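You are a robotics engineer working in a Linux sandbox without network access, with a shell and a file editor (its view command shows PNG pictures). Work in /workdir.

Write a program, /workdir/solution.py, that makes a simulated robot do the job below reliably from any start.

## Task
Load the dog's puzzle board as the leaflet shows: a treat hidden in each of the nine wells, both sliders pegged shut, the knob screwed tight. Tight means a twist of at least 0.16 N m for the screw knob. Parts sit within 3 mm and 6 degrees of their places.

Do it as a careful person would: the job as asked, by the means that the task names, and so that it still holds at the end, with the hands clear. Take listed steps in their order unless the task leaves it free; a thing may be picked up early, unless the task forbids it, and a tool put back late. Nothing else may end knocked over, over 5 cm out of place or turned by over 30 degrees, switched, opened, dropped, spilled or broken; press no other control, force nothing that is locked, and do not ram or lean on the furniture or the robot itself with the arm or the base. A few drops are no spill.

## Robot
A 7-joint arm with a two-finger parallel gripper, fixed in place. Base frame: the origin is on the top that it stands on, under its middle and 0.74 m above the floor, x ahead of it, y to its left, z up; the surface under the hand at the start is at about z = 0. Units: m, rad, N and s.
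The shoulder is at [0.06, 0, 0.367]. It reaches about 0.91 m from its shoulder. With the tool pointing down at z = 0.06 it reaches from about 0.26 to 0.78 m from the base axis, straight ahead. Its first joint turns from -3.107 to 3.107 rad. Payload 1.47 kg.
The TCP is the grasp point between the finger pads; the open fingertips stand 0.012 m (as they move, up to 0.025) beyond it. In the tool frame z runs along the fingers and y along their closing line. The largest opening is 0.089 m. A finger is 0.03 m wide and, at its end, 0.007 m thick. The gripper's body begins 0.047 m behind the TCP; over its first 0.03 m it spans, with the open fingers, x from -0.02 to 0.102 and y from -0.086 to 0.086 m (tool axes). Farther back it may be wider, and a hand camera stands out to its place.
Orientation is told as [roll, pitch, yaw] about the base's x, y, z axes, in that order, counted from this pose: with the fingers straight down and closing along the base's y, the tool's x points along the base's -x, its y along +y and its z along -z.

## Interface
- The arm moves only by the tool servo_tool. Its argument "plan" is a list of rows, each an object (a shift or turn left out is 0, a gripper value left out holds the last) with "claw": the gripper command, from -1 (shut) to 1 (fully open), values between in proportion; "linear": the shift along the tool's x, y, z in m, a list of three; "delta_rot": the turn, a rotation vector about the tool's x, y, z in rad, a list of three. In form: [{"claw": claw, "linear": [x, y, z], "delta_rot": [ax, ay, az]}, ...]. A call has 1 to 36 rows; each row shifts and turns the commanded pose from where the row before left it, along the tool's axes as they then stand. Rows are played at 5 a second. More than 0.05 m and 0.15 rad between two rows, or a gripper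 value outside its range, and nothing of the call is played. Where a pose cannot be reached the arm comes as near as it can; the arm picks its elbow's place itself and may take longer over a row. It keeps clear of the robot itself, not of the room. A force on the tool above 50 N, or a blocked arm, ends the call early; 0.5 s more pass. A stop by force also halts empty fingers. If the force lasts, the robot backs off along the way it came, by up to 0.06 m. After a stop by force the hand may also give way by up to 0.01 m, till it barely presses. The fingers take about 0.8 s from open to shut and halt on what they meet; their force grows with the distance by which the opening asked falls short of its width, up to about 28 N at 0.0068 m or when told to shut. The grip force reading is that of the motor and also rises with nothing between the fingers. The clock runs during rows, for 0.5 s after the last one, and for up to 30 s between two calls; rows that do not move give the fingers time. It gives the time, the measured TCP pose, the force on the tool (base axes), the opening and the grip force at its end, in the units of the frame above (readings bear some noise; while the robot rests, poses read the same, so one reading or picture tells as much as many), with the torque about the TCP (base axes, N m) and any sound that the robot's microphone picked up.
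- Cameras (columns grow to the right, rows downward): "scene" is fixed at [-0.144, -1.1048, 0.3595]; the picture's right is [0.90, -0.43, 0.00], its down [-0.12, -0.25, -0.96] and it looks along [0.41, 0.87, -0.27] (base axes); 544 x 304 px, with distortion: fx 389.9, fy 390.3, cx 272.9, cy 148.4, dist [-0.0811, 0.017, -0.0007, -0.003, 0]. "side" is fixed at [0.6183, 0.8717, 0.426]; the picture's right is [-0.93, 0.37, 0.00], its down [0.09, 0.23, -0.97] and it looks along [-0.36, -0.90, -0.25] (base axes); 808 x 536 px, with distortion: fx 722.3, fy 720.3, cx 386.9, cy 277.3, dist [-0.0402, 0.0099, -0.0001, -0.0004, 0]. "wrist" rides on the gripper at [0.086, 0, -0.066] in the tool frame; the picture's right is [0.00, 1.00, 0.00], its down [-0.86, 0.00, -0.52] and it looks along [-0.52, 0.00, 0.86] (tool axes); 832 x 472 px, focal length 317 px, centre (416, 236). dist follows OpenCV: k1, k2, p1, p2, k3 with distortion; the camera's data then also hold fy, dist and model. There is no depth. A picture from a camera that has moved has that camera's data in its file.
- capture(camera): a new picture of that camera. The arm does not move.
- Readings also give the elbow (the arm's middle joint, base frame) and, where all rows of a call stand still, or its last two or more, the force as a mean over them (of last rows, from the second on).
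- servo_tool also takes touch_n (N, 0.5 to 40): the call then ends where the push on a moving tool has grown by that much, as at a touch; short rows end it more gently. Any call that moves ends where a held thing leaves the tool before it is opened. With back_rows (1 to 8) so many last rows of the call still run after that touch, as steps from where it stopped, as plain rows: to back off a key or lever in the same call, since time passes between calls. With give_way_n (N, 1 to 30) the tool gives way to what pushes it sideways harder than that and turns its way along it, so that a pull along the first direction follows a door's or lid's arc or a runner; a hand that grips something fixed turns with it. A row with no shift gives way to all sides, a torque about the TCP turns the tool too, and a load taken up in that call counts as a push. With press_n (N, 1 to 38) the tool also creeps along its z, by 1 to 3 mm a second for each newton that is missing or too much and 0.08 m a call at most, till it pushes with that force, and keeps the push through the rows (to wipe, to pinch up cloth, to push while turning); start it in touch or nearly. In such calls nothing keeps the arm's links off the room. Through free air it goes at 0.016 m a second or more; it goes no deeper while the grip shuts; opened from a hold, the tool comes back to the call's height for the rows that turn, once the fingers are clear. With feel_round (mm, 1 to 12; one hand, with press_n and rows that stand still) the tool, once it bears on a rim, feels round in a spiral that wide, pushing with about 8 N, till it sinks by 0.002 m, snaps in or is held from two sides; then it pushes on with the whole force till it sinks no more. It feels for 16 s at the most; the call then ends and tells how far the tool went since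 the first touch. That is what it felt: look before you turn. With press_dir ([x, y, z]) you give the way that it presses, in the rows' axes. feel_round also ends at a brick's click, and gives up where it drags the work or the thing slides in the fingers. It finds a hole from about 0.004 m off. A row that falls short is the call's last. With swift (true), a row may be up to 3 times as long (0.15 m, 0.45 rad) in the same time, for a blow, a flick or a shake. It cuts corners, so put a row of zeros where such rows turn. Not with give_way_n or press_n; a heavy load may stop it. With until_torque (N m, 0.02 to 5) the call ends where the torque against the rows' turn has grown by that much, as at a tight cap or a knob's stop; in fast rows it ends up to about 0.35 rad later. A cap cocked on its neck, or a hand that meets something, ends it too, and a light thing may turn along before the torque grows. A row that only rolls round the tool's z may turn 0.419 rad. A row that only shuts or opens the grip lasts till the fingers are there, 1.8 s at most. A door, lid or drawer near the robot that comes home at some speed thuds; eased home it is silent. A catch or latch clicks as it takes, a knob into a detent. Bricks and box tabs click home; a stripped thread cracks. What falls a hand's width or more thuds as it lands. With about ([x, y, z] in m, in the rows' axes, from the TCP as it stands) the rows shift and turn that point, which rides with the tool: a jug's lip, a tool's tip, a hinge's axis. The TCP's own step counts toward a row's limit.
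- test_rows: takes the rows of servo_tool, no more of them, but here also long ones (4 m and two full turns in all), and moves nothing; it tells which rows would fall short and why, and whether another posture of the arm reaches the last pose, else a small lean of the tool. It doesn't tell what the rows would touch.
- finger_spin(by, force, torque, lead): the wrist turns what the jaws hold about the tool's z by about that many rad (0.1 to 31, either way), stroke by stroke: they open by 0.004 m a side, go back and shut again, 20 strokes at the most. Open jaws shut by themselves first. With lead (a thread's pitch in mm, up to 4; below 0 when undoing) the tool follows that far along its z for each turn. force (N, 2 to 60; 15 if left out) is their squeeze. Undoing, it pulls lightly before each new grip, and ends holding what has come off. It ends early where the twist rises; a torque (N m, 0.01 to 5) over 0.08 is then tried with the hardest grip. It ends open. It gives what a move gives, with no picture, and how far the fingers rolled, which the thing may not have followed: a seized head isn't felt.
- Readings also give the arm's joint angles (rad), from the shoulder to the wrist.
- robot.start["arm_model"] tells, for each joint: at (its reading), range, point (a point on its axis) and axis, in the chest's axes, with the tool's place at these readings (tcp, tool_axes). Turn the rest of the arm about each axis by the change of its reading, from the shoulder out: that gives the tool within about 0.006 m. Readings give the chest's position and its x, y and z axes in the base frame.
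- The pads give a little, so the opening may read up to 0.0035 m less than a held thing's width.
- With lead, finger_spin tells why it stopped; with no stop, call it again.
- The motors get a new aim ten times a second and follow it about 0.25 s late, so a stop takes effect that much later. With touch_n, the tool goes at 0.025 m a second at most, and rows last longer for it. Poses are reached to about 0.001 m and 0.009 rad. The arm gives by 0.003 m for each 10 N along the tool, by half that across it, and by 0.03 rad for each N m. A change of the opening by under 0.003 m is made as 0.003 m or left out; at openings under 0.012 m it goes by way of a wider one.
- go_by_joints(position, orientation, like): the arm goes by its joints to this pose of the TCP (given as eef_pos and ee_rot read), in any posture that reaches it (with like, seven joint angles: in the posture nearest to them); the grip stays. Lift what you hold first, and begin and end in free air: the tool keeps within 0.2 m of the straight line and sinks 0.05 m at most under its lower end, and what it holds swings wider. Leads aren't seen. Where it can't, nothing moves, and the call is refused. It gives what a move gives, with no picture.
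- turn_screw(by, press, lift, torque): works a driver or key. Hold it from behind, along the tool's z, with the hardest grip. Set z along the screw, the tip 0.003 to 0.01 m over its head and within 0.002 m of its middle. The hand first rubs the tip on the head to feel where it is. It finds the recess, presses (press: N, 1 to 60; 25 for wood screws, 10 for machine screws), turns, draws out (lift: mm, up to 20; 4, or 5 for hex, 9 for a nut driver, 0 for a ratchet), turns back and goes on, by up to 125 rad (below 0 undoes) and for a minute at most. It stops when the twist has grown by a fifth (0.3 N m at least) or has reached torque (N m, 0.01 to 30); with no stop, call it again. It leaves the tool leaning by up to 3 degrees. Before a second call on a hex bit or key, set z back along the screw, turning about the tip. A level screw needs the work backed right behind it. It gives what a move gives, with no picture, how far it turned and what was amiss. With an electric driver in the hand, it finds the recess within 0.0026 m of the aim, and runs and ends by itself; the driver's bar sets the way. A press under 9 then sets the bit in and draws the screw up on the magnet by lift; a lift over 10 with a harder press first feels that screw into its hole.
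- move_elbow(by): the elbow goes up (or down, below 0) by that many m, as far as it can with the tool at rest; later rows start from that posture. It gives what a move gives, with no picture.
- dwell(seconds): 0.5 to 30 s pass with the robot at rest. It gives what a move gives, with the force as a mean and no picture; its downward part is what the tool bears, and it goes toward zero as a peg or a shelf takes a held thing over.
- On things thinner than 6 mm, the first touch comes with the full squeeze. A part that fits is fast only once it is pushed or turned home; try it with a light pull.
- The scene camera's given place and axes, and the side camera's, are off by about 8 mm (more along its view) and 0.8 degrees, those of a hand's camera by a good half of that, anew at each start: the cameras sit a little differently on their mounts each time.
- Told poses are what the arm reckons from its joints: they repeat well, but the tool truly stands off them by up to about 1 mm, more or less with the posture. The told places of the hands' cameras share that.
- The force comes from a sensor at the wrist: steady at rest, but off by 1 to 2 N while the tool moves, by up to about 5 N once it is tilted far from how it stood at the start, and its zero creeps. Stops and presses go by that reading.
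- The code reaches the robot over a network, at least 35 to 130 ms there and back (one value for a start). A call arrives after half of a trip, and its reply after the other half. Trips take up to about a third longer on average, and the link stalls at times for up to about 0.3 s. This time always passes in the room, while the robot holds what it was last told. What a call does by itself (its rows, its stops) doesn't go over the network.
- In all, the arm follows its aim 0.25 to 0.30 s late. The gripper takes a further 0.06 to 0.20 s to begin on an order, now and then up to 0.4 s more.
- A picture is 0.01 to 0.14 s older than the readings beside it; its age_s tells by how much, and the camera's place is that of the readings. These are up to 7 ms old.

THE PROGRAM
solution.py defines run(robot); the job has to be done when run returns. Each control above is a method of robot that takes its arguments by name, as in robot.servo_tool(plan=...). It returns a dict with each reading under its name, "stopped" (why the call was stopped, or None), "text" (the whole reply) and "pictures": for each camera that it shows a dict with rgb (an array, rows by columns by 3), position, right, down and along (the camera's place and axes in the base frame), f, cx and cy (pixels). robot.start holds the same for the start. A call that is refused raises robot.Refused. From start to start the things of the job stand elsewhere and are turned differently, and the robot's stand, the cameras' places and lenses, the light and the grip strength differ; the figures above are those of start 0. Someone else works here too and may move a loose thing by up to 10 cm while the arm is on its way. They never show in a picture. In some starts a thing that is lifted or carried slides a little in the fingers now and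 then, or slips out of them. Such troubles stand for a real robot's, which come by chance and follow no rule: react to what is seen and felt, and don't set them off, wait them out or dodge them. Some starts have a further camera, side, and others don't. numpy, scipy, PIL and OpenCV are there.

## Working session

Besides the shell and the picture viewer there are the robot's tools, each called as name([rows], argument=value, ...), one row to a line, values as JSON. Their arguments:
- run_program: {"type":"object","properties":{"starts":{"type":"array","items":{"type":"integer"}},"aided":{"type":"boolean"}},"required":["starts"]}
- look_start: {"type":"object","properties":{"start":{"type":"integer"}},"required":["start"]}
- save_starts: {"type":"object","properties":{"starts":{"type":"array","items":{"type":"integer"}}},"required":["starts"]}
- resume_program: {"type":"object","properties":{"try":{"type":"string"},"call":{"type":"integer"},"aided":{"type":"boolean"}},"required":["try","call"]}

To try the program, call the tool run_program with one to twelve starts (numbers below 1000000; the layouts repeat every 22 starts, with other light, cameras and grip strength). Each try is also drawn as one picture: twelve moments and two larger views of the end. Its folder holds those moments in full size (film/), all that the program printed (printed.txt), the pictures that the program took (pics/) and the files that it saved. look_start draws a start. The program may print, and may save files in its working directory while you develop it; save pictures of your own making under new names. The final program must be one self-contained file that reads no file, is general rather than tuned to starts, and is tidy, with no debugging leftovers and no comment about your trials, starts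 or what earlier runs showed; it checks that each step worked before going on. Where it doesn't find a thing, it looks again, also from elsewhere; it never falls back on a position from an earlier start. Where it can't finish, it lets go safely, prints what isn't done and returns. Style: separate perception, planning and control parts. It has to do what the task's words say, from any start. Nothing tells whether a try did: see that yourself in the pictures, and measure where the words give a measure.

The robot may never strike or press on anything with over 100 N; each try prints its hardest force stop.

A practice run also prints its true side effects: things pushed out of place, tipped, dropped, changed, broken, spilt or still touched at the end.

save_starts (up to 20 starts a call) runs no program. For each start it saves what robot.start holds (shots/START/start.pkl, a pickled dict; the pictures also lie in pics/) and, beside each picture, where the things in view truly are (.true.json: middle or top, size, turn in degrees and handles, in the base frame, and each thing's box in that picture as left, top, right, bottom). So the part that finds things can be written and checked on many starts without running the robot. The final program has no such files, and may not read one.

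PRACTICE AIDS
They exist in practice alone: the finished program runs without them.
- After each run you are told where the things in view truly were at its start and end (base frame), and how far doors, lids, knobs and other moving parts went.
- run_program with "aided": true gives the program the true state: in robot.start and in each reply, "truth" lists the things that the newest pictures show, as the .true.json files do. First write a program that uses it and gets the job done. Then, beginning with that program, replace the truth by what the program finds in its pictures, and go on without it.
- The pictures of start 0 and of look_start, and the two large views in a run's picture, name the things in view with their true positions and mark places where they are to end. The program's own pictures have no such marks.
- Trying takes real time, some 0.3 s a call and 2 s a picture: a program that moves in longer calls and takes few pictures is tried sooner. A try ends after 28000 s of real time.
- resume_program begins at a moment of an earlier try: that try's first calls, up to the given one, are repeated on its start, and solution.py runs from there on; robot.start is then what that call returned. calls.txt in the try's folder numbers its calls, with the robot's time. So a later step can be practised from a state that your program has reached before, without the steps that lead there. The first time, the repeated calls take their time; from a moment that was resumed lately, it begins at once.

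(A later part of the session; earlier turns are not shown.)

```bash
cd /workdir && cat src/a_math.py src/b_models.py; cat tools/devtail.py
```

```text
"""Loads the dog's treat puzzle in the order that its leaflet shows.

Parts of this file: geometry, models, perception, planning, control, the job.
Poses are 4 x 4 matrices in the base frame; units are m, rad and N.
"""
import contextlib
import itertools
from collections import Counter
from dataclasses import dataclass, replace

import cv2
import numpy as np
from scipy.ndimage import map_coordinates
from scipy.spatial.transform import Rotation


class Setback(Exception):
    """A step went wrong in a way that another attempt may mend."""


# =============================================================================
# Geometry
# =============================================================================

UP = np.array([0.0, 0.0, 1.0])
HEADINGS = np.arange(24) * np.pi / 12


def shift(x=0.0, y=0.0, z=0.0):
    pose = np.eye(4)
    pose[:3, 3] = x, y, z
    return pose


def turn(x=0.0, y=0.0, z=0.0):
    pose = np.eye(4)
    pose[:3, :3] = cv2.Rodrigues(np.array([x, y, z], float))[0]
    return pose


def flat_pose(x, y, z, yaw):
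    return shift(x, y, z) @ turn(z=yaw)


def motion(x):
    """A pose from three shifts and a rotation vector."""
    return shift(*x[:3]) @ turn(*x[3:])


def inverse(pose):
    out = np.eye(4)
    out[:3, :3] = pose[:3, :3].T
    out[:3, 3] = -pose[:3, :3].T @ pose[:3, 3]
    return out


def apply(pose, points):
    return np.asarray(points) @ pose[:3, :3].T + pose[:3, 3]


def rotvec(pose):
    return Rotation.from_matrix(pose[:3, :3]).as_rotvec()


def yaw_of(pose):
    return float(np.arctan2(pose[1, 0], pose[0, 0]))


def levelled(pose, z=0.0):
    return flat_pose(pose[0, 3], pose[1, 3], z, yaw_of(pose))


def tilt_of(pose):
    """The angle between the pose's z axis and straight up."""
    return float(np.arccos(np.clip(pose[2, 2], -1, 1)))


def wrap(angle, period=2 * np.pi):
    return (angle + period / 2) % period - period / 2


def norm(vector):
    return float(np.linalg.norm(vector))


def unit(vectors):
    return vectors / (np.linalg.norm(vectors, axis=-1, keepdims=True) + 1e-9)


def gap(a, b):
    """The level distance between two poses."""
    return norm(a[:2, 3] - b[:2, 3])


def ring(radius, z, count=36):
    angles = np.arange(count) * 2 * np.pi / count
    return np.c_[radius * np.cos(angles), radius * np.sin(angles), np.full(count, z)]


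def lathe(*profile):
    """The corners of a convex turned body, from (radius, z) pairs."""
    return np.vstack([ring(radius, z) for radius, z in profile])


def cuboid(xs, ys, zs):
    return np.array(list(itertools.product(xs, ys, zs)), float)


def bevelled_box(half_x, half_y, height, bevel):
    """The corners of a box that stands on z = 0 and has its edges broken."""
    cuts = bevel * (1 - np.eye(3))
    return np.vstack([cuboid((cx - half_x, half_x - cx), (cy - half_y, half_y - cy), (cz, height - cz))
                      for cx, cy, cz in cuts])


def box_distance(points, low, high):
    """Signed distance from points to a box with its edges along the axes."""
    out = np.maximum(np.asarray(low) - points, points - np.asarray(high))
    return np.linalg.norm(np.maximum(out, 0), axis=-1) + np.minimum(out.max(axis=-1), 0)


def robust_fit(residuals, start, scale, spread, rounds=4):
    """Gauss-Newton with Cauchy weights; spread is each unknown's prior deviation from zero."""
    x, spread = np.array(start, float), np.asarray(spread, float)
    for _ in range(rounds):
        r = residuals(x)
        jac = np.stack([(residuals(x + 1e-5 * e) - r) / 1e-5 for e in np.eye(len(x))], axis=1)
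        weight = 1 / (1 + (r / scale) ** 2)
        normal = jac.T @ (jac * weight[:, None]) + np.diag(spread ** -2)
        x -= np.linalg.solve(normal, jac.T @ (weight * r) + x / spread ** 2)
    return x


# =============================================================================
# Models: the robot's hand, the board and the parts
# =============================================================================

WORK_AREA = ((-0.35, 1.0), (-0.95, 0.95))
CAMERA_MOUNT = shift(0.0863, 0, -0.0665) @ turn(y=-0.5433) @ turn(z=np.pi / 2)
FULL_OPENING = 0.0889


def tip_reach(opening):
    """How far the fingertips stand beyond the TCP: the fingers swing on 55 mm links."""
    return float(np.sqrt(0.055 ** 2 - (0.0355 - (FULL_OPENING - opening) / 2) ** 2) - 0.030)


def finger_hulls(opening):
    """The fingers as the camera sees them, as convex bodies in the tool frame."""
    inner, tip, hulls = opening / 2, tip_reach(opening), []
    for s in (-1, 1):
        def slab(half_x, near, far, front, back):
            return cuboid((-half_x, half_x), (s * (inner + near), s * (inner + far)), (tip - front, tip - back))

        hulls += [slab(0.015, 0, 0.007, 0.0005, 0.045), slab(0.015, 0.005, 0.0105, 0.014, 0.055),
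                  np.vstack([slab(0.02, 0.004, 0.018, 0.034, 0.065),
                             cuboid((-0.015, 0.015), (s * 0.02, s * (inner + 0.046)), (tip - 0.075,))])]
    return hulls


BOARD_HALF = (0.160, 0.105)
BOARD_TOP = 0.037
WOOD_COLOUR = np.array([1.22, 1.0, 0.735])
MIDDLE_WELLS = ((-0.036, -0.004), (0.036, -0.004))
CUP_SEATS = ((-0.064, 0.066), (0.0, 0.066), (0.064, 0.066))
POCKETS = ((-0.045, -0.068), (0.045, -0.068))
CHANNELS = (-0.126, 0.126)
CHANNEL_ENDS = (-0.0569, 0.0529)
CHANNEL_FLOOR, POCKET_FLOOR, CUP_FLOOR = 0.027, 0.029, 0.026
RAIL_TOP = 0.0398
POST = (0.0, -0.004)
POST_TOP = 0.062
THREAD_LENGTH, THREAD_PITCH = 0.0075, 0.00125
WELL_RADIUS = 0.0143

LEAFLET_HALF_WIDTH, LEAFLET_LENGTH, LEAFLET_LEAN = 0.210, 0.302, 0.52


@dataclass
class Prism:
    """An obstacle: a box along its pose's z axis, its upright edges rounded by corner."""
    pose: np.ndarray
    half_x: float
    half_y: float
    bottom: float
    top: float
    corner: float = 0.0

    def distance(self, points):
        local = (points - self.pose[:3, 3]) @ self.pose[:3, :3]
        dx = np.abs(local[..., 0]) - self.half_x + self.corner
        dy = np.abs(local[..., 1]) - self.half_y + self.corner
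        side = np.hypot(np.maximum(dx, 0), np.maximum(dy, 0)) + np.minimum(np.maximum(dx, dy), 0) - self.corner
        dz = np.maximum(self.bottom - local[..., 2], local[..., 2] - self.top)
        return np.hypot(np.maximum(side, 0), np.maximum(dz, 0)) + np.minimum(np.maximum(side, dz), 0)

    def at(self, pose):
        return Prism(pose @ self.pose, self.half_x, self.half_y, self.bottom, self.top, self.corner)

    def corners(self):
        if self.corner:
            return apply(self.pose, lathe((self.half_x, self.bottom), (self.half_x, self.top)))
        return apply(self.pose, cuboid((-self.half_x, self.half_x), (-self.half_y, self.half_y), (self.bottom, self.top)))


def cylinder(radius, bottom, top, x=0.0, y=0.0):
    return Prism(shift(x, y), radius, radius, bottom, top, radius)


SHOULDER = np.array([0.06, 0.0, 0.367])
TABLE = Prism(np.eye(4), 3.0, 3.0, -1.0, 0.0)
ROBOT_PLATE = Prism(shift(-0.02, 0.045), 0.155, 0.176, 0.066, 0.099)
ROBOT_FOOT = cylinder(0.12, 0.0, 0.07)
ROBOT_COLUMN = cylinder(0.065, 0.10, 0.30, *SHOULDER[:2])
BOARD_SLAB = Prism(np.eye(4), *BOARD_HALF, 0.0, BOARD_TOP)
RAILS = [Prism(shift(x + side * 0.022, 0.032), 0.006, 0.026, BOARD_TOP, RAIL_TOP) for x in CHANNELS for side in (-1, 1)]
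BOARD_BODY = [BOARD_SLAB, cylinder(0.004, BOARD_TOP, POST_TOP, *POST)] + RAILS
LEAFLET_BODY = Prism(turn(x=-LEAFLET_LEAN) @ shift(y=0.04), LEAFLET_HALF_WIDTH + 0.008, 0.046, -0.01, LEAFLET_LENGTH + 0.008)


@dataclass(eq=False)
class Kind:
    """A sort of part. Its frame has the origin under its middle as it stands upright."""
    name: str
    hulls: list
    bodies: list
    period: float  # the turn about z after which it looks the same; 0 for a round part
    widths: tuple  # what the jaws close on: one value if that is round, else along y and along x
    tips: float  # the height of the fingertips in a grip
    lowest_tip: float  # no corner of a leaning finger may go lower
    pinches: tuple  # where else it may be held, as (along the jaws' width, height)
    steady: float  # the tilt from which it surely drops back upright
    bore: float = 0.0
    base: tuple = ()  # for a part with a handle: the width of the rest, and where that may be held

    @property
    def corners(self):
        return np.vstack(self.hulls)

    @property
    def height(self):
        return self.corners[:, 2].max()

    def at(self, pose):
        return [apply(pose, hull) for hull in self.hulls]


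def upright_box(half_x, half_y, height):
    return Prism(np.eye(4), half_x, half_y, 0.0, height)


TREAT = Kind("treat", [bevelled_box(0.008, 0.008, 0.016, 0.0017)], [upright_box(0.008, 0.008, 0.016)],
             np.pi / 2, (0.016, 0.016), 0.0085, 0.002, ((0, 0.009), (0, 0.012), (0, 0.0135)), 0.3)
SLIDER = Kind("slider", [bevelled_box(0.0205, 0.0205, 0.0085, 0.0009), lathe((0.008, 0.0085), (0.008, 0.030), (0.007, 0.031))],
              [upright_box(0.0205, 0.0205, 0.0085), cylinder(0.008, 0.0, 0.031)], np.pi / 2, (0.016,), 0.016, 0.0155,
              ((0, 0.021), (0, 0.026)), 0.7, base=(0.041, ((-0.013, 0.004), (0, 0.004), (0.013, 0.004))))
PEG = Kind("peg", [lathe((0.0068, 0.0), (0.0079, 0.0011), (0.0079, 0.049), (0.007, 0.050))],
           [cylinder(0.0079, 0.0, 0.050)], 0.0, (0.0158,), 0.036, 0.035, ((0, 0.025), (0, 0.034), (0, 0.043)), 0.03)
BAR = Kind("bar", [bevelled_box(0.055, 0.018, 0.012, 0.0012)], [upright_box(0.055, 0.018, 0.012)],
           np.pi, (0.036, None), 0.004, 0.0025, tuple((x, 0.007) for x in (0, -0.03, 0.03, -0.047, 0.047)), 0.5, 0.0047)
KNOB = Kind("knob", [lathe((0.0147, 0.0055), (0.0147, 0.0153)), lathe((0.008, 0.0), (0.008, 0.0055))],
            [cylinder(0.0147, 0.0, 0.0153)], 0.0, (0.0294,), 0.0055, 0.003, ((0, 0.0105),), 0.25)
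BLOCK = Kind("block", [bevelled_box(0.0305, 0.0175, 0.026, 0.0012)], [upright_box(0.0305, 0.0175, 0.026)],
             np.pi, (0.035, 0.061), 0.012, 0.0105, ((0, 0.006), (0, 0.013), (0, 0.020)), 0.5)
CUP = Kind("cup", [lathe((0.020, 0.0), (0.0219, 0.0019), (0.0219, 0.024), (0.019, 0.028)),
                   lathe((0.008, 0.028), (0.008, 0.048))],
           [cylinder(0.0219, 0.0, 0.028), cylinder(0.008, 0.0, 0.048)], 0.0, (0.016,), 0.032, 0.030,
           ((0, 0.039), (0, 0.044)), 0.55, base=(0.0438, ((0, 0.008), (0, 0.013), (0, 0.019))))
KINDS = (CUP, BLOCK, BAR, SLIDER, PEG, KNOB, TREAT)
TRAY_FLOOR = 0.004


@dataclass(eq=False)
class Thing:
    """A loose part, with the view that last showed it and the number of failed attempts to take it."""
    kind: Kind
    pose: np.ndarray
    seen_in: object = None
    misses: int = 0
    stray: bool = False  # it doesn't simply stand on the table, so one view can't place it
    sightings: int = 1


@dataclass(eq=False)
class Seat:
    """A part's place, in the board's frame. It goes in at the height rim and comes to rest at floor."""
    name: str
    kind: Kind
    x: float
    y: float
    rim: float
    floor: float
    keyed: bool = False  # the part has to be turned as the board is
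    slide: float = 0.0  # how far along y from its place the part goes in

    def home(self):
        return shift(self.x, self.y, self.floor)

    def entry(self, z):
        return shift(self.x, self.y + self.slide, z)

    def turns(self):
        """The indices into HEADINGS by which the part may be turned in its place."""
        return range(0, len(HEADINGS), int(round(self.kind.period / HEADINGS[1])) if self.keyed else 1)


SEATS = (
    [Seat("treat under a slider", TREAT, x, 0.030, CHANNEL_FLOOR, 0.008) for x in CHANNELS]
    + [Seat("treat under the bar", TREAT, x, y, BOARD_TOP, 0.018) for x, y in MIDDLE_WELLS]
    + [Seat("treat under a block", TREAT, x, y, POCKET_FLOOR, 0.010) for x, y in POCKETS]
    + [Seat("treat under a cup", TREAT, x, y, CUP_FLOOR, 0.021) for x, y in CUP_SEATS]
    + [Seat("slider", SLIDER, x, 0.0314, BOARD_TOP, CHANNEL_FLOOR, True, -0.057) for x in CHANNELS]
    + [Seat("peg", PEG, x, -0.003, CHANNEL_FLOOR, 0.011) for x in CHANNELS]
    + [Seat("bar", BAR, *POST, POST_TOP, BOARD_TOP, True), Seat("knob", KNOB, *POST, POST_TOP, 0.049)]
    + [Seat("block", BLOCK, x, y, BOARD_TOP, POCKET_FLOOR, True) for x, y in POCKETS]
    + [Seat("cup", CUP, x, y, BOARD_TOP, CUP_FLOOR) for x, y in CUP_SEATS])
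KNOB_SEAT = next(seat for seat in SEATS if seat.kind is KNOB)

RECESSES = ([cylinder(WELL_RADIUS, seat.floor, 1, seat.x, seat.y) for seat in SEATS if seat.kind is TREAT]
            + [cylinder(0.0223, CUP_FLOOR, 1, x, y) for x, y in CUP_SEATS]
            + [Prism(shift(x, y), 0.0309, 0.0179, POCKET_FLOOR, 1) for x, y in POCKETS]
            + [Prism(shift(x, np.mean(CHANNEL_ENDS)), 0.0209, np.ptp(CHANNEL_ENDS) / 2, CHANNEL_FLOOR, 1) for x in CHANNELS])


@dataclass
class CarvedBoard:
    """The board's slab as an obstacle, with its recesses left free."""
    pose: np.ndarray
    top: float = BOARD_TOP

    def distance(self, points):
        local = apply(inverse(self.pose), points)
        return np.max([BOARD_SLAB.distance(local)] + [-recess.distance(local) for recess in RECESSES], axis=0)


# ---- development only ----
import pickle as _pickle, time as _time, traceback as _tb, os as _os, builtins as _b
np.set_printoptions(suppress=True, linewidth=200, precision=3)
_run = run
_LOG, _JOB, _STATES, _RESUME, _HOOK, _MOVES = [], [], {}, [], [], []
_look = Arm.look
def _logged_look(self):
    v = _look(self)
    c = self.calibration
    _LOG.append(dict(told=v.told, fix=c and (c.mount, c.gains), opening=self.opening, focal=v.focal, jpg=cv2.imencode('.png', v.rgb)[1], clock=self.reply['clock'], call=self.robot.n, truth=self.robot.truth,
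                     board=getattr(_JOB[0].scene, 'board', None) if _JOB else None, state=_state()))
    return v
Arm.look = _logged_look
def _state():
    if not _JOB: return None
    j = _JOB[0]; s = j.scene; c = j.arm.calibration
    return dict(shut=[SEATS.index(x) for x in j.shut], tight=j.tight, lost=j.lost and KINDS.index(j.lost) + 1, fix=c and (c.mount, c.gains), bias=j.arm.bias, board=s.board, leaflet=s.leaflet, wall=s.wall and s.wall.pose, table=s.table, filled=[SEATS.index(x) for x in s.filled],
                loose=[(KINDS.index(t.kind), t.pose, t.misses, t.stray, t.sightings) for t in s.loose], last={KINDS.index(k): p for k, p in s.last_seen.items()},
                load=j.load and (KINDS.index(j.load.kind), j.load.held, j.load.opening), over=[(v.rgb, v.told, v.focal, v.opening) for v in s.overviews])
def _restore(j, d):
    s = j.scene; j.arm.calibration = Calibration(*d['fix']); j.arm.bias = d['bias']; j.arm.read(j.arm.reply)
    s.board, s.leaflet, s.table = d['board'], d['leaflet'], d['table']
    s.wall = None if d['wall'] is None else Prism(d['wall'], 3.0, 0.5, 0.0, 2.0)
    s.filled = [SEATS[i] for i in d['filled']]; s.loose = [Thing(KINDS[k], p, None, *m) for k, p, *m in d['loose']]
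    s.last_seen = {KINDS[k]: p for k, p in d['last'].items()}
    j.shut = [SEATS[i] for i in d.get('shut', [k for k in d['filled'] if k in (9, 10)])]
    j.tight = d.get('tight', len(d['filled']) > 15); j.lost = d['lost'] and KINDS[d['lost'] - 1]
    j.load = d['load'] and Load(KINDS[d['load'][0]], *d['load'][1:])
    s.overviews = [View(dict(rgb=r, right=T[:3, 0], down=T[:3, 1], along=T[:3, 2], position=T[:3, 3], f=f[0], cx=416., cy=236.), o, j.arm.calibration) for r, T, f, o in d['over']]
_init = Job.__init__
def _logged_init(self, robot):
    _init(self, robot); _JOB.append(self)
    if robot.start['clock'] > 0:
        here = np.array(robot.start['eef_pos'])
        for r in _RESUME:
            S = _pickle.load(open(f'/workdir/runs/{r}/states.pkl', 'rb'))
            hit = [d for d in S.values() if abs(d['clock'] - robot.start['clock']) < 0.3 and norm(d['eef'] - here) < 0.002]
            if hit: _restore(self, hit[-1]); break
        else: raise RuntimeError('no state to resume')
Job.__init__ = _logged_init
class _Spy:
    def __init__(s, r):
        s.r = r; s.start = r.start; s.Refused = r.Refused; s.n = 0; s.f = open('trace.txt', 'w'); s.truth = None; s.last = r.start
    def __getattr__(s, name):
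        def call(**k):
            if _JOB: _STATES[s.n] = dict(_state(), clock=s.last['clock'], eef=np.array(s.last['eef_pos']))
            for h in _HOOK: h(s, name, k)
            s.n += 1; before = s.last
            try: r = getattr(s.r, name)(**k)
            except s.r.Refused as e:
                s.f.write(f'{s.n} {name} REFUSED {e}\n'); s.f.flush(); raise
            s.truth = r.get('truth')
            if name in ('servo_tool', 'go_by_joints'): _MOVES.append(dict(n=s.n, name=name, k=k, q0=before['joint angles'], q1=r['joint angles'], t=r['clock'] - before['clock'], stopped=r['stopped'], p0=(before['eef_pos'], before['ee_rot']), p1=(r['eef_pos'], r['ee_rot'])))
            if 'eef_pos' in r: s.last = r
            a = {x: (len(y) if x == 'plan' else y) for x, y in k.items() if x != 'press_dir'}
            if 'plan' in k and 'claw' in k['plan'][0]: a['claw'] = round(k['plan'][0]['claw'], 2)
            t = ' | '.join(l for l in r['text'].split('\n') if not l.startswith(('chest', 'elbow', 'joints allow')))
            s.f.write(f"{s.n} {name} {a} -> {'pic %d %s' % (len(_LOG), r.get('opening')) if name == 'capture' else t}\n"); s.f.flush()
            return r
        return call
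if _os.path.exists('/workdir/dev.py'): exec(open('/workdir/dev.py').read())
def run(robot):
    spy = _Spy(robot); t0 = _time.time(); c0 = _time.process_time(); shown = []
    lf = open('log.txt', 'w')
    def p(*a):
        line = f'[{spy.n} p{len(_LOG) - 1}] ' + ' '.join(map(str, a))
        lf.write(line + '\n'); lf.flush(); spy.f.write('### ' + line + '\n')
        if str(a[0]).startswith(('SETBACK', 'Setback', 'Not done', 'Done', 'Stopped')):
            shown.append(1)
            if len(shown) < 9 or 'one' in str(a[0])[:8]: _b.print(line[:110])
    globals()['print'] = p
    try: _run(spy)
    except Exception: _b.print(_tb.format_exc()[-900:])
    finally:
        _pickle.dump(_LOG, open('views.pkl', 'wb')); _pickle.dump(_STATES, open('states.pkl', 'wb')); _pickle.dump((_MOVES, {k: robot.start.get(k) for k in ('arm_model', 'chest position')}), open('moves.pkl', 'wb'))
        if 'hardest press' in spy.last['text']: _b.print('ARM PRESSED', spy.last['text'].split('hardest press')[1][:50])
        _b.print('real', round(_time.time() - t0), 'cpu', round(_time.process_time() - c0))
```

```bash
cd /workdir && cat tools/lib.py /tmp/sub.py /tmp/k2.py tools/tr.sh tools/build.sh; tail -40 runs/024_start117/log.txt; ls runs | tail -15
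```

```text
import glob,pickle,json,sys,time
for f in sorted(glob.glob('/workdir/src/*.py')): exec(compile(open(f).read(),f,'exec'))
np.set_printoptions(suppress=True,linewidth=200)
def save(name,im): cv2.imwrite(name,np.ascontiguousarray(im[:,:,::-1]))
def tile(ims,cols):
    ims=list(ims)
    while len(ims)%cols: ims.append(ims[0]*0)
    return np.vstack([np.hstack(ims[i:i+cols]) for i in range(0,len(ims),cols)])
def zoom(view,box,k,pts=(),cols=((0,255,0),(255,0,255),(0,0,255))):
    x0,y0=int(box[0]),int(box[1]);x1,y1=x0+int(round(box[2]-box[0])),y0+int(round(box[3]-box[1]))
    pad=cv2.copyMakeBorder(view.rgb,300,300,300,300,cv2.BORDER_CONSTANT)
    im=cv2.resize(pad[y0+300:y1+300,x0+300:x1+300],None,fx=k,fy=k,interpolation=cv2.INTER_CUBIC)
    for P,c in zip(pts,cols):
        for u in P: cv2.circle(im,tuple(int(round(a)) for a in np.clip((u-(x0,y0)+.5)*k-.5,-9999,9999)),1,c,-1)
    return im
def load(run,idx=None,fix='own'):
    L=pickle.load(open(run+'/views.pkl','rb'));out=[]
    last=L[-1]['fix']
    for i,d in enumerate(L):
        if idx is not None and i not in idx: out.append(None);continue
        T=d['told'];v=View(dict(rgb=cv2.imdecode(d['jpg'],1),right=T[:3,0],down=T[:3,1],along=T[:3,2],position=T[:3,3],f=d['focal'][0],cx=416.,cy=236.),d['opening'],cal(d['fix'] if fix=='own' else last))
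        v.info=d;out.append(v)
    return out
def cal(f): return None if f is None else Calibration(*f) if isinstance(f,tuple) else Calibration(f,np.ones(3))
def scene_of(d):
    s=Scene();s.board,s.leaflet,s.table=d['board'],d['leaflet'],d['table']
    s.wall=None if d['wall'] is None else Prism(d['wall'],3.0,0.5,0.0,2.0)
    s.filled=[SEATS[i] for i in d['filled']];s.loose=[Thing(KINDS[k],p,None,*m) for k,p,*m in d['loose']]
    s.overviews=[View(dict(rgb=r,right=T[:3,0],down=T[:3,1],along=T[:3,2],position=T[:3,3],f=f[0],cx=416.,cy=236.),o,cal(d['fix'])) for r,T,f,o in d['over']]
    return s
def sub(f,a,b):
    f='/workdir/src/'+f
    s=open(f).read(); assert s.count(a)==1,(f,a,s.count(a)); open(f,'w').write(s.replace(a,b))
def between(f,a,b,new):
    f='/workdir/src/'+f
    s=open(f).read(); assert s.count(a)==1,(f,a,s.count(a)); i=s.index(a); j=s.index(b,i+1) if b else len(s); open(f,'w').write(s[:i]+new+s[j:])
exec(open('/workdir/tools/lib.py').read())
np.set_printoptions(precision=2)
J=Joints(pickle.load(open('/workdir/shots/0/start.pkl','rb')))
def pose_of(p,r):
    T=shift(*p);T[:3,:3]=Rotation.from_euler('xyz',r).as_matrix()@np.diag([-1.,1,-1]);return T
for r,n,q,g,o in (('021_start117',847,[-0.7,0.429,0.023,2.197,0.337,0.354,-0.862],([0.1381,-0.1858,0.0613],[0,0.786,-0.307]),0.05),
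   ('021_start124',298,[-0.3875,1.3625,0.029,0.874,0.895,0.217,-1.095],([0.3037,-0.4593,0.0979],[-0.003,0.791,-0.024]),0.03),
   ('021_start130',333,[-0.956,0.443,-0.154,2.32,0.168,0.394,-0.251],([0.243,0.0695,0.1078],[0,0,-2.07]),0.03)):
    S=pickle.load(open(f'/workdir/runs/{r}/states.pkl','rb'))[n]; s=scene_of(S); ob=s.obstacles(); q=np.array(q); del S
    print(r)
    for way in itertools.islice(routes(J.forward(q)[0],pose_of(*g),hand_balls(o),ob),0,12,2):
        t=time.time(); c=J.rehearse(q,way,ob); t=time.time()-t
        raw=list(J.track(q,way))
        print(len(way),'rehearsed %.2f (%.2fs)'%(c,t),'raw %.1f'%max(J.awkwardness(p,ob) for p in raw),raw[-1])
    way=next(routes(J.forward(q)[0],pose_of(*g),hand_balls(o),ob)); p=q
    while way:
        sw=J.best_swing(p,way[:3],ob); p0=[p,*sw][-1]; p,l,c=J.leg(p0,way,ob); way=way[l:]; print('   swing',len(sw),p0,'leg',l,p,round(c,2))
    print('   end',[p,*J.best_swing(p,(),ob)][-1])
#!/bin/bash
# tr.sh run from to [width]
awk -v a=$2 -v b=$3 '{n=$1; if ($1=="###") n=substr($2,2); if (n+0>=a && n+0<=b) print}' /workdir/runs/$1/trace.txt | sed -e 's/ | grip_force: [0-9.]*//; s/eef_pos/p/; s/contact_force/F/; s/wrist_torque/T/; s/joint angles/J/; s/; the commanded.*//; s/servo_tool //; s/ | mean force: [^|]*|/ |/; s/clock: [0-9.]* | //; s/ | stops so far[^|]*//; s/ee_rot/r/; s/opening/o/; s/, /,/g; s/the force on the tool changed by as much as was asked/touch/' | cut -c1-${4:-330}
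#!/bin/bash
cd /workdir
if [ "$1" = final ]; then cat src/*.py | grep -v '#DBG$' > solution.py; else cat src/*.py tools/devtail.py > solution.py; fi
python3 -c "import ast;ast.parse(open('solution.py').read())" && wc -l solution.py
[301 p53]   down [-0.134 -0.635  0.39 ] False [-0.4  1.3  2.8]
[304 p54]    seat peg [ 0.85  1.    0.99 -1.53] [-0.31   0.293]
[304 p54] fill ('bar', 0.0)
[321 p55]   take [ 0.06 -0.16 -0.  ] off 1.3 0 swivel/lean -2.27 0.79 [-1.403, 1.131, 0.764, 2.185, 2.15, -1.292, 0.543]
[324 p55]   gripped 0.036 28.1 [ 0.572 -0.439 -0.464]
[325 p55] Setback: no way to set the bar down.
[325 p55] fill ('bar', 0.0)
[325 p55] Setback: no way to the place of the bar.
[325 p55] fill ('bar', 0.0)
[325 p55] Setback: no way to the place of the bar.
[325 p55] fill ('bar', 0.0)
[325 p55] Setback: no way to set the bar down.
[325 p55] fill ('bar', 0.0)
[325 p55] Setback: no way to set the bar down.
[325 p55] fill ('bar', 0.0)
[325 p55] Setback: no way to set the bar down.
[325 p55] fill ('bar', 0.0)
[325 p55] Setback: no way to set the bar down.
[325 p55] fill ('bar', 0.0)
[325 p55] Setback: no way to set the bar down.
[325 p55] fill ('bar', 0.0)
[325 p55] Setback: no way to set the bar down.
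[325 p55] fill ('bar', 0.0)
[325 p55] Setback: no way to set the bar down.
[325 p55] fill ('bar', 0.0)
[325 p55] Setback: no way to set the bar down.
[325 p55] fill ('bar', 0.0)
[325 p55] Setback: no way to set the bar down.
[325 p55] fill ('bar', 0.0)
[325 p55] Setback: no way to set the bar down.
[325 p55] fill ('bar', 0.0)
[325 p55] Setback: no way to set the bar down.
[325 p55] fill ('bar', 0.0)
[325 p55] Setback: no way to set the bar down.
[325 p55] fill ('bar', 0.0)
[325 p55] Setback: no way to set the bar down.
[325 p55] Setback: no way to set the bar down.
[325 p55] Setback: no way to set the bar down.
[325 p55] Setback: no way to set the bar down.
[325 p55] Not done: bar, knob, block, block, cup, cup, cup, tightening the knob, the last look.
022_start130
023_start129
023_start130
024_start116
024_start117
024_start118
024_start121
024_start124
024_start125
024_start130
024_start135
024_start137
024_start141
024_start144
024_start148
```

```bash
cd /workdir && tools/tr.sh 024_start117 296 330 330
```

```text
296 capture {'camera': 'wrist'} -> pic 53 None
### [296 p53]    held peg 0.0 0.97 [ 0.087 -0.374  0.07 ] [ 0.104  0.038 -0.067]
### [296 p53]   aim [ 0.349 -0.311 -0.001] -4.09 swivel 2.44 [-0.792,0.895,-0.024,1.332,0.328,1.443,-2.705]
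297 {'plan': 3} -> p: [0.4767,-0.3353,0.0938] | r: [0.005,0.602,-1.377] | F: [0.1,0.8,0.1] | T: [-0.12,0.03,0.02] | o: 0.0156 | J: [-0.801,0.949,-0.017,1.311,0.33,1.414,-2.719]
298 {'plan': 1} -> p: [0.478,-0.3344,0.0951] | r: [0.005,0.602,-1.377] | F: [0.0,1.0,0.3] | T: [-0.15,0.02,0.01] | o: 0.0156 | J: [-0.799,0.948,-0.017,1.311,0.33,1.415,-2.717]
299 {'plan': 1} -> p: [0.4766,-0.3356,0.095] | r: [-0.004,0.597,-1.382] | F: [0.1,0.8,0.2] | T: [-0.13,0.03,0.02] | o: 0.0156 | J: [-0.796,0.948,-0.021,1.311,0.326,1.415,-2.712]
300 {'plan': 13,'touch_n': 6} -> p: [0.4773,-0.335,0.0888] | r: [-0.004,0.599,-1.382] | F: [0.1,1.0,0.2] | T: [-0.14,0.04,0.02] | o: 0.0156 | J: [-0.796,0.96,-0.017,1.307,0.325,1.407,-2.712] | stopped in row 7: touch
### [300 p53]   down [ 0.166 -0.035 14.89 ] True [0.1 1.  0.2]
301 {'plan': 17,'touch_n': 9} -> p: [0.477,-0.3356,0.0743] | r: [-0.004,0.599,-1.382] | F: [-0.4,1.3,2.8] | T: [-0.09,0.06,0.03] | o: 0.0156 | J: [-0.799,0.991,-0.016,1.295,0.325,1.389,-2.719]
### [301 p53]   down [-0.134 -0.635  0.39 ] False [-0.4  1.3  2.8]
302 {'plan': 1,'claw': -0.42} -> p: [0.4769,-0.3357,0.0729] | r: [-0.004,0.599,-1.382] | F: [0.0,0.8,0.2] | T: [-0.11,0.02,0.02] | o: 0.0256 | J: [-0.799,0.993,-0.016,1.295,0.325,1.388,-2.719]
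303 {'plan': 4} -> p: [0.477,-0.3354,0.1231] | r: [-0.005,0.599,-1.382] | F: [0.0,0.8,-0.2] | T: [-0.1,0.03,0.01] | o: 0.0256 | J: [-0.805,0.899,-0.01,1.314,0.316,1.461,-2.695]
304 capture {'camera': 'wrist'} -> pic 54 None
### [304 p54]    seat peg [ 0.85  1.    0.99 -1.53] [-0.31   0.293]
### [304 p54] fill ('bar',0.0)
305 test_rows {'plan': 27} -> every row is in reach
306 {'plan': 20,'claw': 0.12} -> p: [0.4058,-0.3307,0.1935] | r: [-0.007,0.677,2.803] | F: [0.7,-0.1,-0.9] | T: [-0.02,0.02,-0.02] | o: 0.0496 | J: [-0.75,0.108,0.009,2.449,1.759,0.26,-2.087]
307 go_by_joints {'position': [0.4055079233288086,-0.33110143876619136,0.1937831145353957],'orientation': [-0.007000000000000117,0.677,2.803],'like': [0.08361591833141896,0.15657527197971563,-0.8437209102185947,2.4593981909044254,1.772852688476327,0.3649452024145644,-2.045010260746398]} -> p: [0.4056,-0.3307,0.1934] | r: [-0.011
308 {'plan': 3,'claw': 0.12} -> p: [0.3941,-0.3279,0.1937] | r: [0.002,0.696,2.421] | F: [0.6,0.3,-0.5] | T: [-0.06,0.06,-0.07] | o: 0.0496 | J: [0.216,0.194,-0.878,2.402,2.447,0.106,-2.302]
309 go_by_joints {'position': [0.3938079233288086,-0.3283014387661914,0.19398311453539568],'orientation': [0.002000000000000224,0.6959999999999997,2.421],'like': [0.39337761651334213,0.23858185942290716,-1.0441608167339127,2.4249558530971465,2.3564916711794113,0.1448553338607448,-2.1663940864639626]} -> p: [0.3939,-0.3281,0.1935
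310 {'plan': 3,'claw': 0.12} -> p: [0.3817,-0.3241,0.1934] | r: [-0.005,0.705,2.039] | F: [0.6,0.9,0.1] | T: [-0.09,0.1,-0.1] | o: 0.0496 | J: [0.588,0.454,-1.164,2.353,2.698,-0.019,-2.011]
311 go_by_joints {'position': [0.3814079233288086,-0.32450143876619136,0.19368311453539566],'orientation': [-0.0050000000000001155,0.7050000000000001,2.0389999999999997],'like': [0.6707927647002067,0.5172676918319367,-1.1954706687514542,2.3998546749094865,2.4361619249571658,0.024119474125702544,-1.668397757666626]} -> p: [0.3812
312 {'plan': 10,'claw': 0.12} -> p: [0.3418,-0.3137,0.1927] | r: [0.006,0.756,0.773] | F: [0.4,2.6,1.3] | T: [-0.18,-0.02,0.15] | o: 0.0496 | J: [-0.049,0.805,-0.511,1.689,2.737,-1.03,-0.977]
313 go_by_joints {'position': [0.3415079233288086,-0.31410143876619134,0.19298311453539568],'orientation': [0.006000000000000061,0.7560000000000002,0.7730000000000001],'like': [-0.38449401193058586,0.7315390416969269,-0.028021630645924774,1.7310133226183055,2.3982432983510438,-1.149462827296878,-0.7003935553506958]} -> p: [0.341
314 go_by_joints {'position': [0.3415079233288086,-0.31410143876619134,0.19298311453539568],'orientation': [0.006000000000000061,0.7560000000000002,0.7730000000000001],'like': [-0.6866482766047474,0.7604227539804552,0.3745174559790802,1.7669873749830327,2.1669356265443436,-1.2921974961937202,-0.5295191287211009]} -> p: [0.3415,-
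315 {'plan': 3,'claw': 0.12} -> p: [0.33,-0.3115,0.1927] | r: [-0.003,0.773,0.387] | F: [0.2,3.0,2.1] | T: [-0.24,-0.15,0.28] | o: 0.0496 | J: [-0.712,0.899,0.323,1.508,2.349,-1.466,-0.44]
316 go_by_joints {'position': [0.3297079233288086,-0.31190143876619136,0.19298311453539568],'orientation': [-0.002999999999999975,0.7730000000000001,0.387],'like': [-0.4475496140965574,0.8818757559504132,-0.08708282332983522,1.4719128025989308,2.6073454480517984,-1.3499158704806193,-0.6367567414281581]} -> p: [0.3297,-0.3116,0.1
317 {'plan': 14,'claw': 0.12} -> p: [0.1384,-0.1846,0.0606] | r: [-0.002,0.787,-0.304] | F: [0.1,2.5,2.1] | T: [-0.33,-0.17,0.26] | o: 0.0496 | J: [-0.738,0.902,0.023,2.086,2.756,-0.937,-0.058]
318 go_by_joints {'position': [0.13810792332880859,-0.18500143876619135,0.06088311453539569],'orientation': [-0.0020000000000000018,0.7870000000000004,-0.304],'like': [-1.0239539016667782,0.9382368589200503,0.3556402248916905,2.122335756131464,2.4825600542666737,-1.039110080662959,0.2217536590944939]} -> p: [0.1381,-0.185,0.0602
319 go_by_joints {'position': [0.13810792332880859,-0.18500143876619135,0.06088311453539569],'orientation': [-0.0020000000000000018,0.7870000000000004,-0.304],'like': [-1.241891069091657,1.0238794897058001,0.5959352563737167,2.15602833947459,2.290913424815631,-1.1623133351762667,0.4113121448512066]} -> p: [0.1379,-0.1848,0.0609]
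320 go_by_joints {'position': [0.13810792332880859,-0.18500143876619135,0.06088311453539569],'orientation': [-0.0020000000000000018,0.7870000000000004,-0.304],'like': [-1.4479876577200288,1.1704140226950837,0.8115010217220124,2.190891169941973,2.112090278756374,-1.3340705862647446,0.5785635334519603]} -> p: [0.1378,-0.1847,0.060
321 capture {'camera': 'wrist'} -> pic 55 None
### [321 p55]   take [ 0.06 -0.16 -0.  ] off 1.3 0 swivel/lean -2.27 0.79 [-1.403,1.131,0.764,2.185,2.15,-1.292,0.543]
322 {'plan': 3} -> p: [0.1204,-0.179,0.0407] | r: [-0.002,0.79,-0.309] | F: [0.2,2.5,1.8] | T: [-0.33,-0.14,0.27] | o: 0.0496 | J: [-1.4,1.155,0.71,2.211,2.105,-1.234,0.571]
323 {'plan': 7,'touch_n': 6} -> p: [0.1097,-0.1751,0.0281] | r: [0.002,0.777,-0.314] | F: [0.2,2.6,1.9] | T: [-0.34,-0.14,0.27] | o: 0.0496 | J: [-1.403,1.162,0.681,2.236,2.075,-1.189,0.588]
324 {'plan': 1,'claw': -1.0} -> p: [0.1098,-0.1751,0.0283] | r: [0.002,0.778,-0.316] | F: [0.3,2.9,2.2] | T: [-0.36,-0.15,0.28] | o: 0.036 | J: [-1.403,1.162,0.681,2.236,2.075,-1.189,0.59]
### [324 p55]   gripped 0.036 28.1 [ 0.572 -0.439 -0.464]
325 {'plan': 4} -> p: [0.1401,-0.1856,0.0606] | r: [0.002,0.777,-0.316] | F: [0.2,2.7,1.3] | T: [-0.36,-0.13,0.28] | o: 0.036 | J: [-1.41,1.126,0.766,2.18,2.157,-1.281,0.541]
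### [325 p55] Setback: no way to set the bar down.
### [325 p55] fill ('bar',0.0)
### [325 p55] Setback: no way to the place of the bar.
### [325 p55] fill ('bar',0.0)
### [325 p55] Setback: no way to the place of the bar.
### [325 p55] fill ('bar',0.0)
### [325 p55] Setback: no way to set the bar down.
### [325 p55] fill ('bar',0.0)
### [325 p55] Setback: no way to set the bar down.
### [325 p55] fill ('bar',0.0)
### [325 p55] Setback: no way to set the bar down.
### [325 p55] fill ('bar',0.0)
### [325 p55] Setback: no way to set the bar down.
### [325 p55] fill ('bar',0.0)
### [325 p55] Setback: no way to set the bar down.
### [325 p55] fill ('bar',0.0)
### [325 p55] Setback: no way to set the bar down.
### [325 p55] fill ('bar',0.0)
### [325 p55] Setback: no way to set the bar down.
### [325 p55] fill ('bar',0.0)
### [325 p55] Setback: no way to set the bar down.
### [325 p55] fill ('bar',0.0)
### [325 p55] Setback: no way to set the bar down.
### [325 p55] fill ('bar',0.0)
### [325 p55] Setback: no way to set the bar down.
### [325 p55] fill ('bar',0.0)
### [325 p55] Setback: no way to set the bar down.
### [325 p55] fill ('bar',0.0)
### [325 p55] Setback: no way to set the bar down.
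### [325 p55] fill ('bar',0.0)
### [325 p55] Setback: no way to set the bar down.
### [325 p55] Setback: no way to set the bar down.
### [325 p55] Setback: no way to set the bar down.
### [325 p55] Setback: no way to set the bar down.
### [325 p55] Not done: bar,knob,block,block,cup,cup,cup,tightening the knob,the last look.
```

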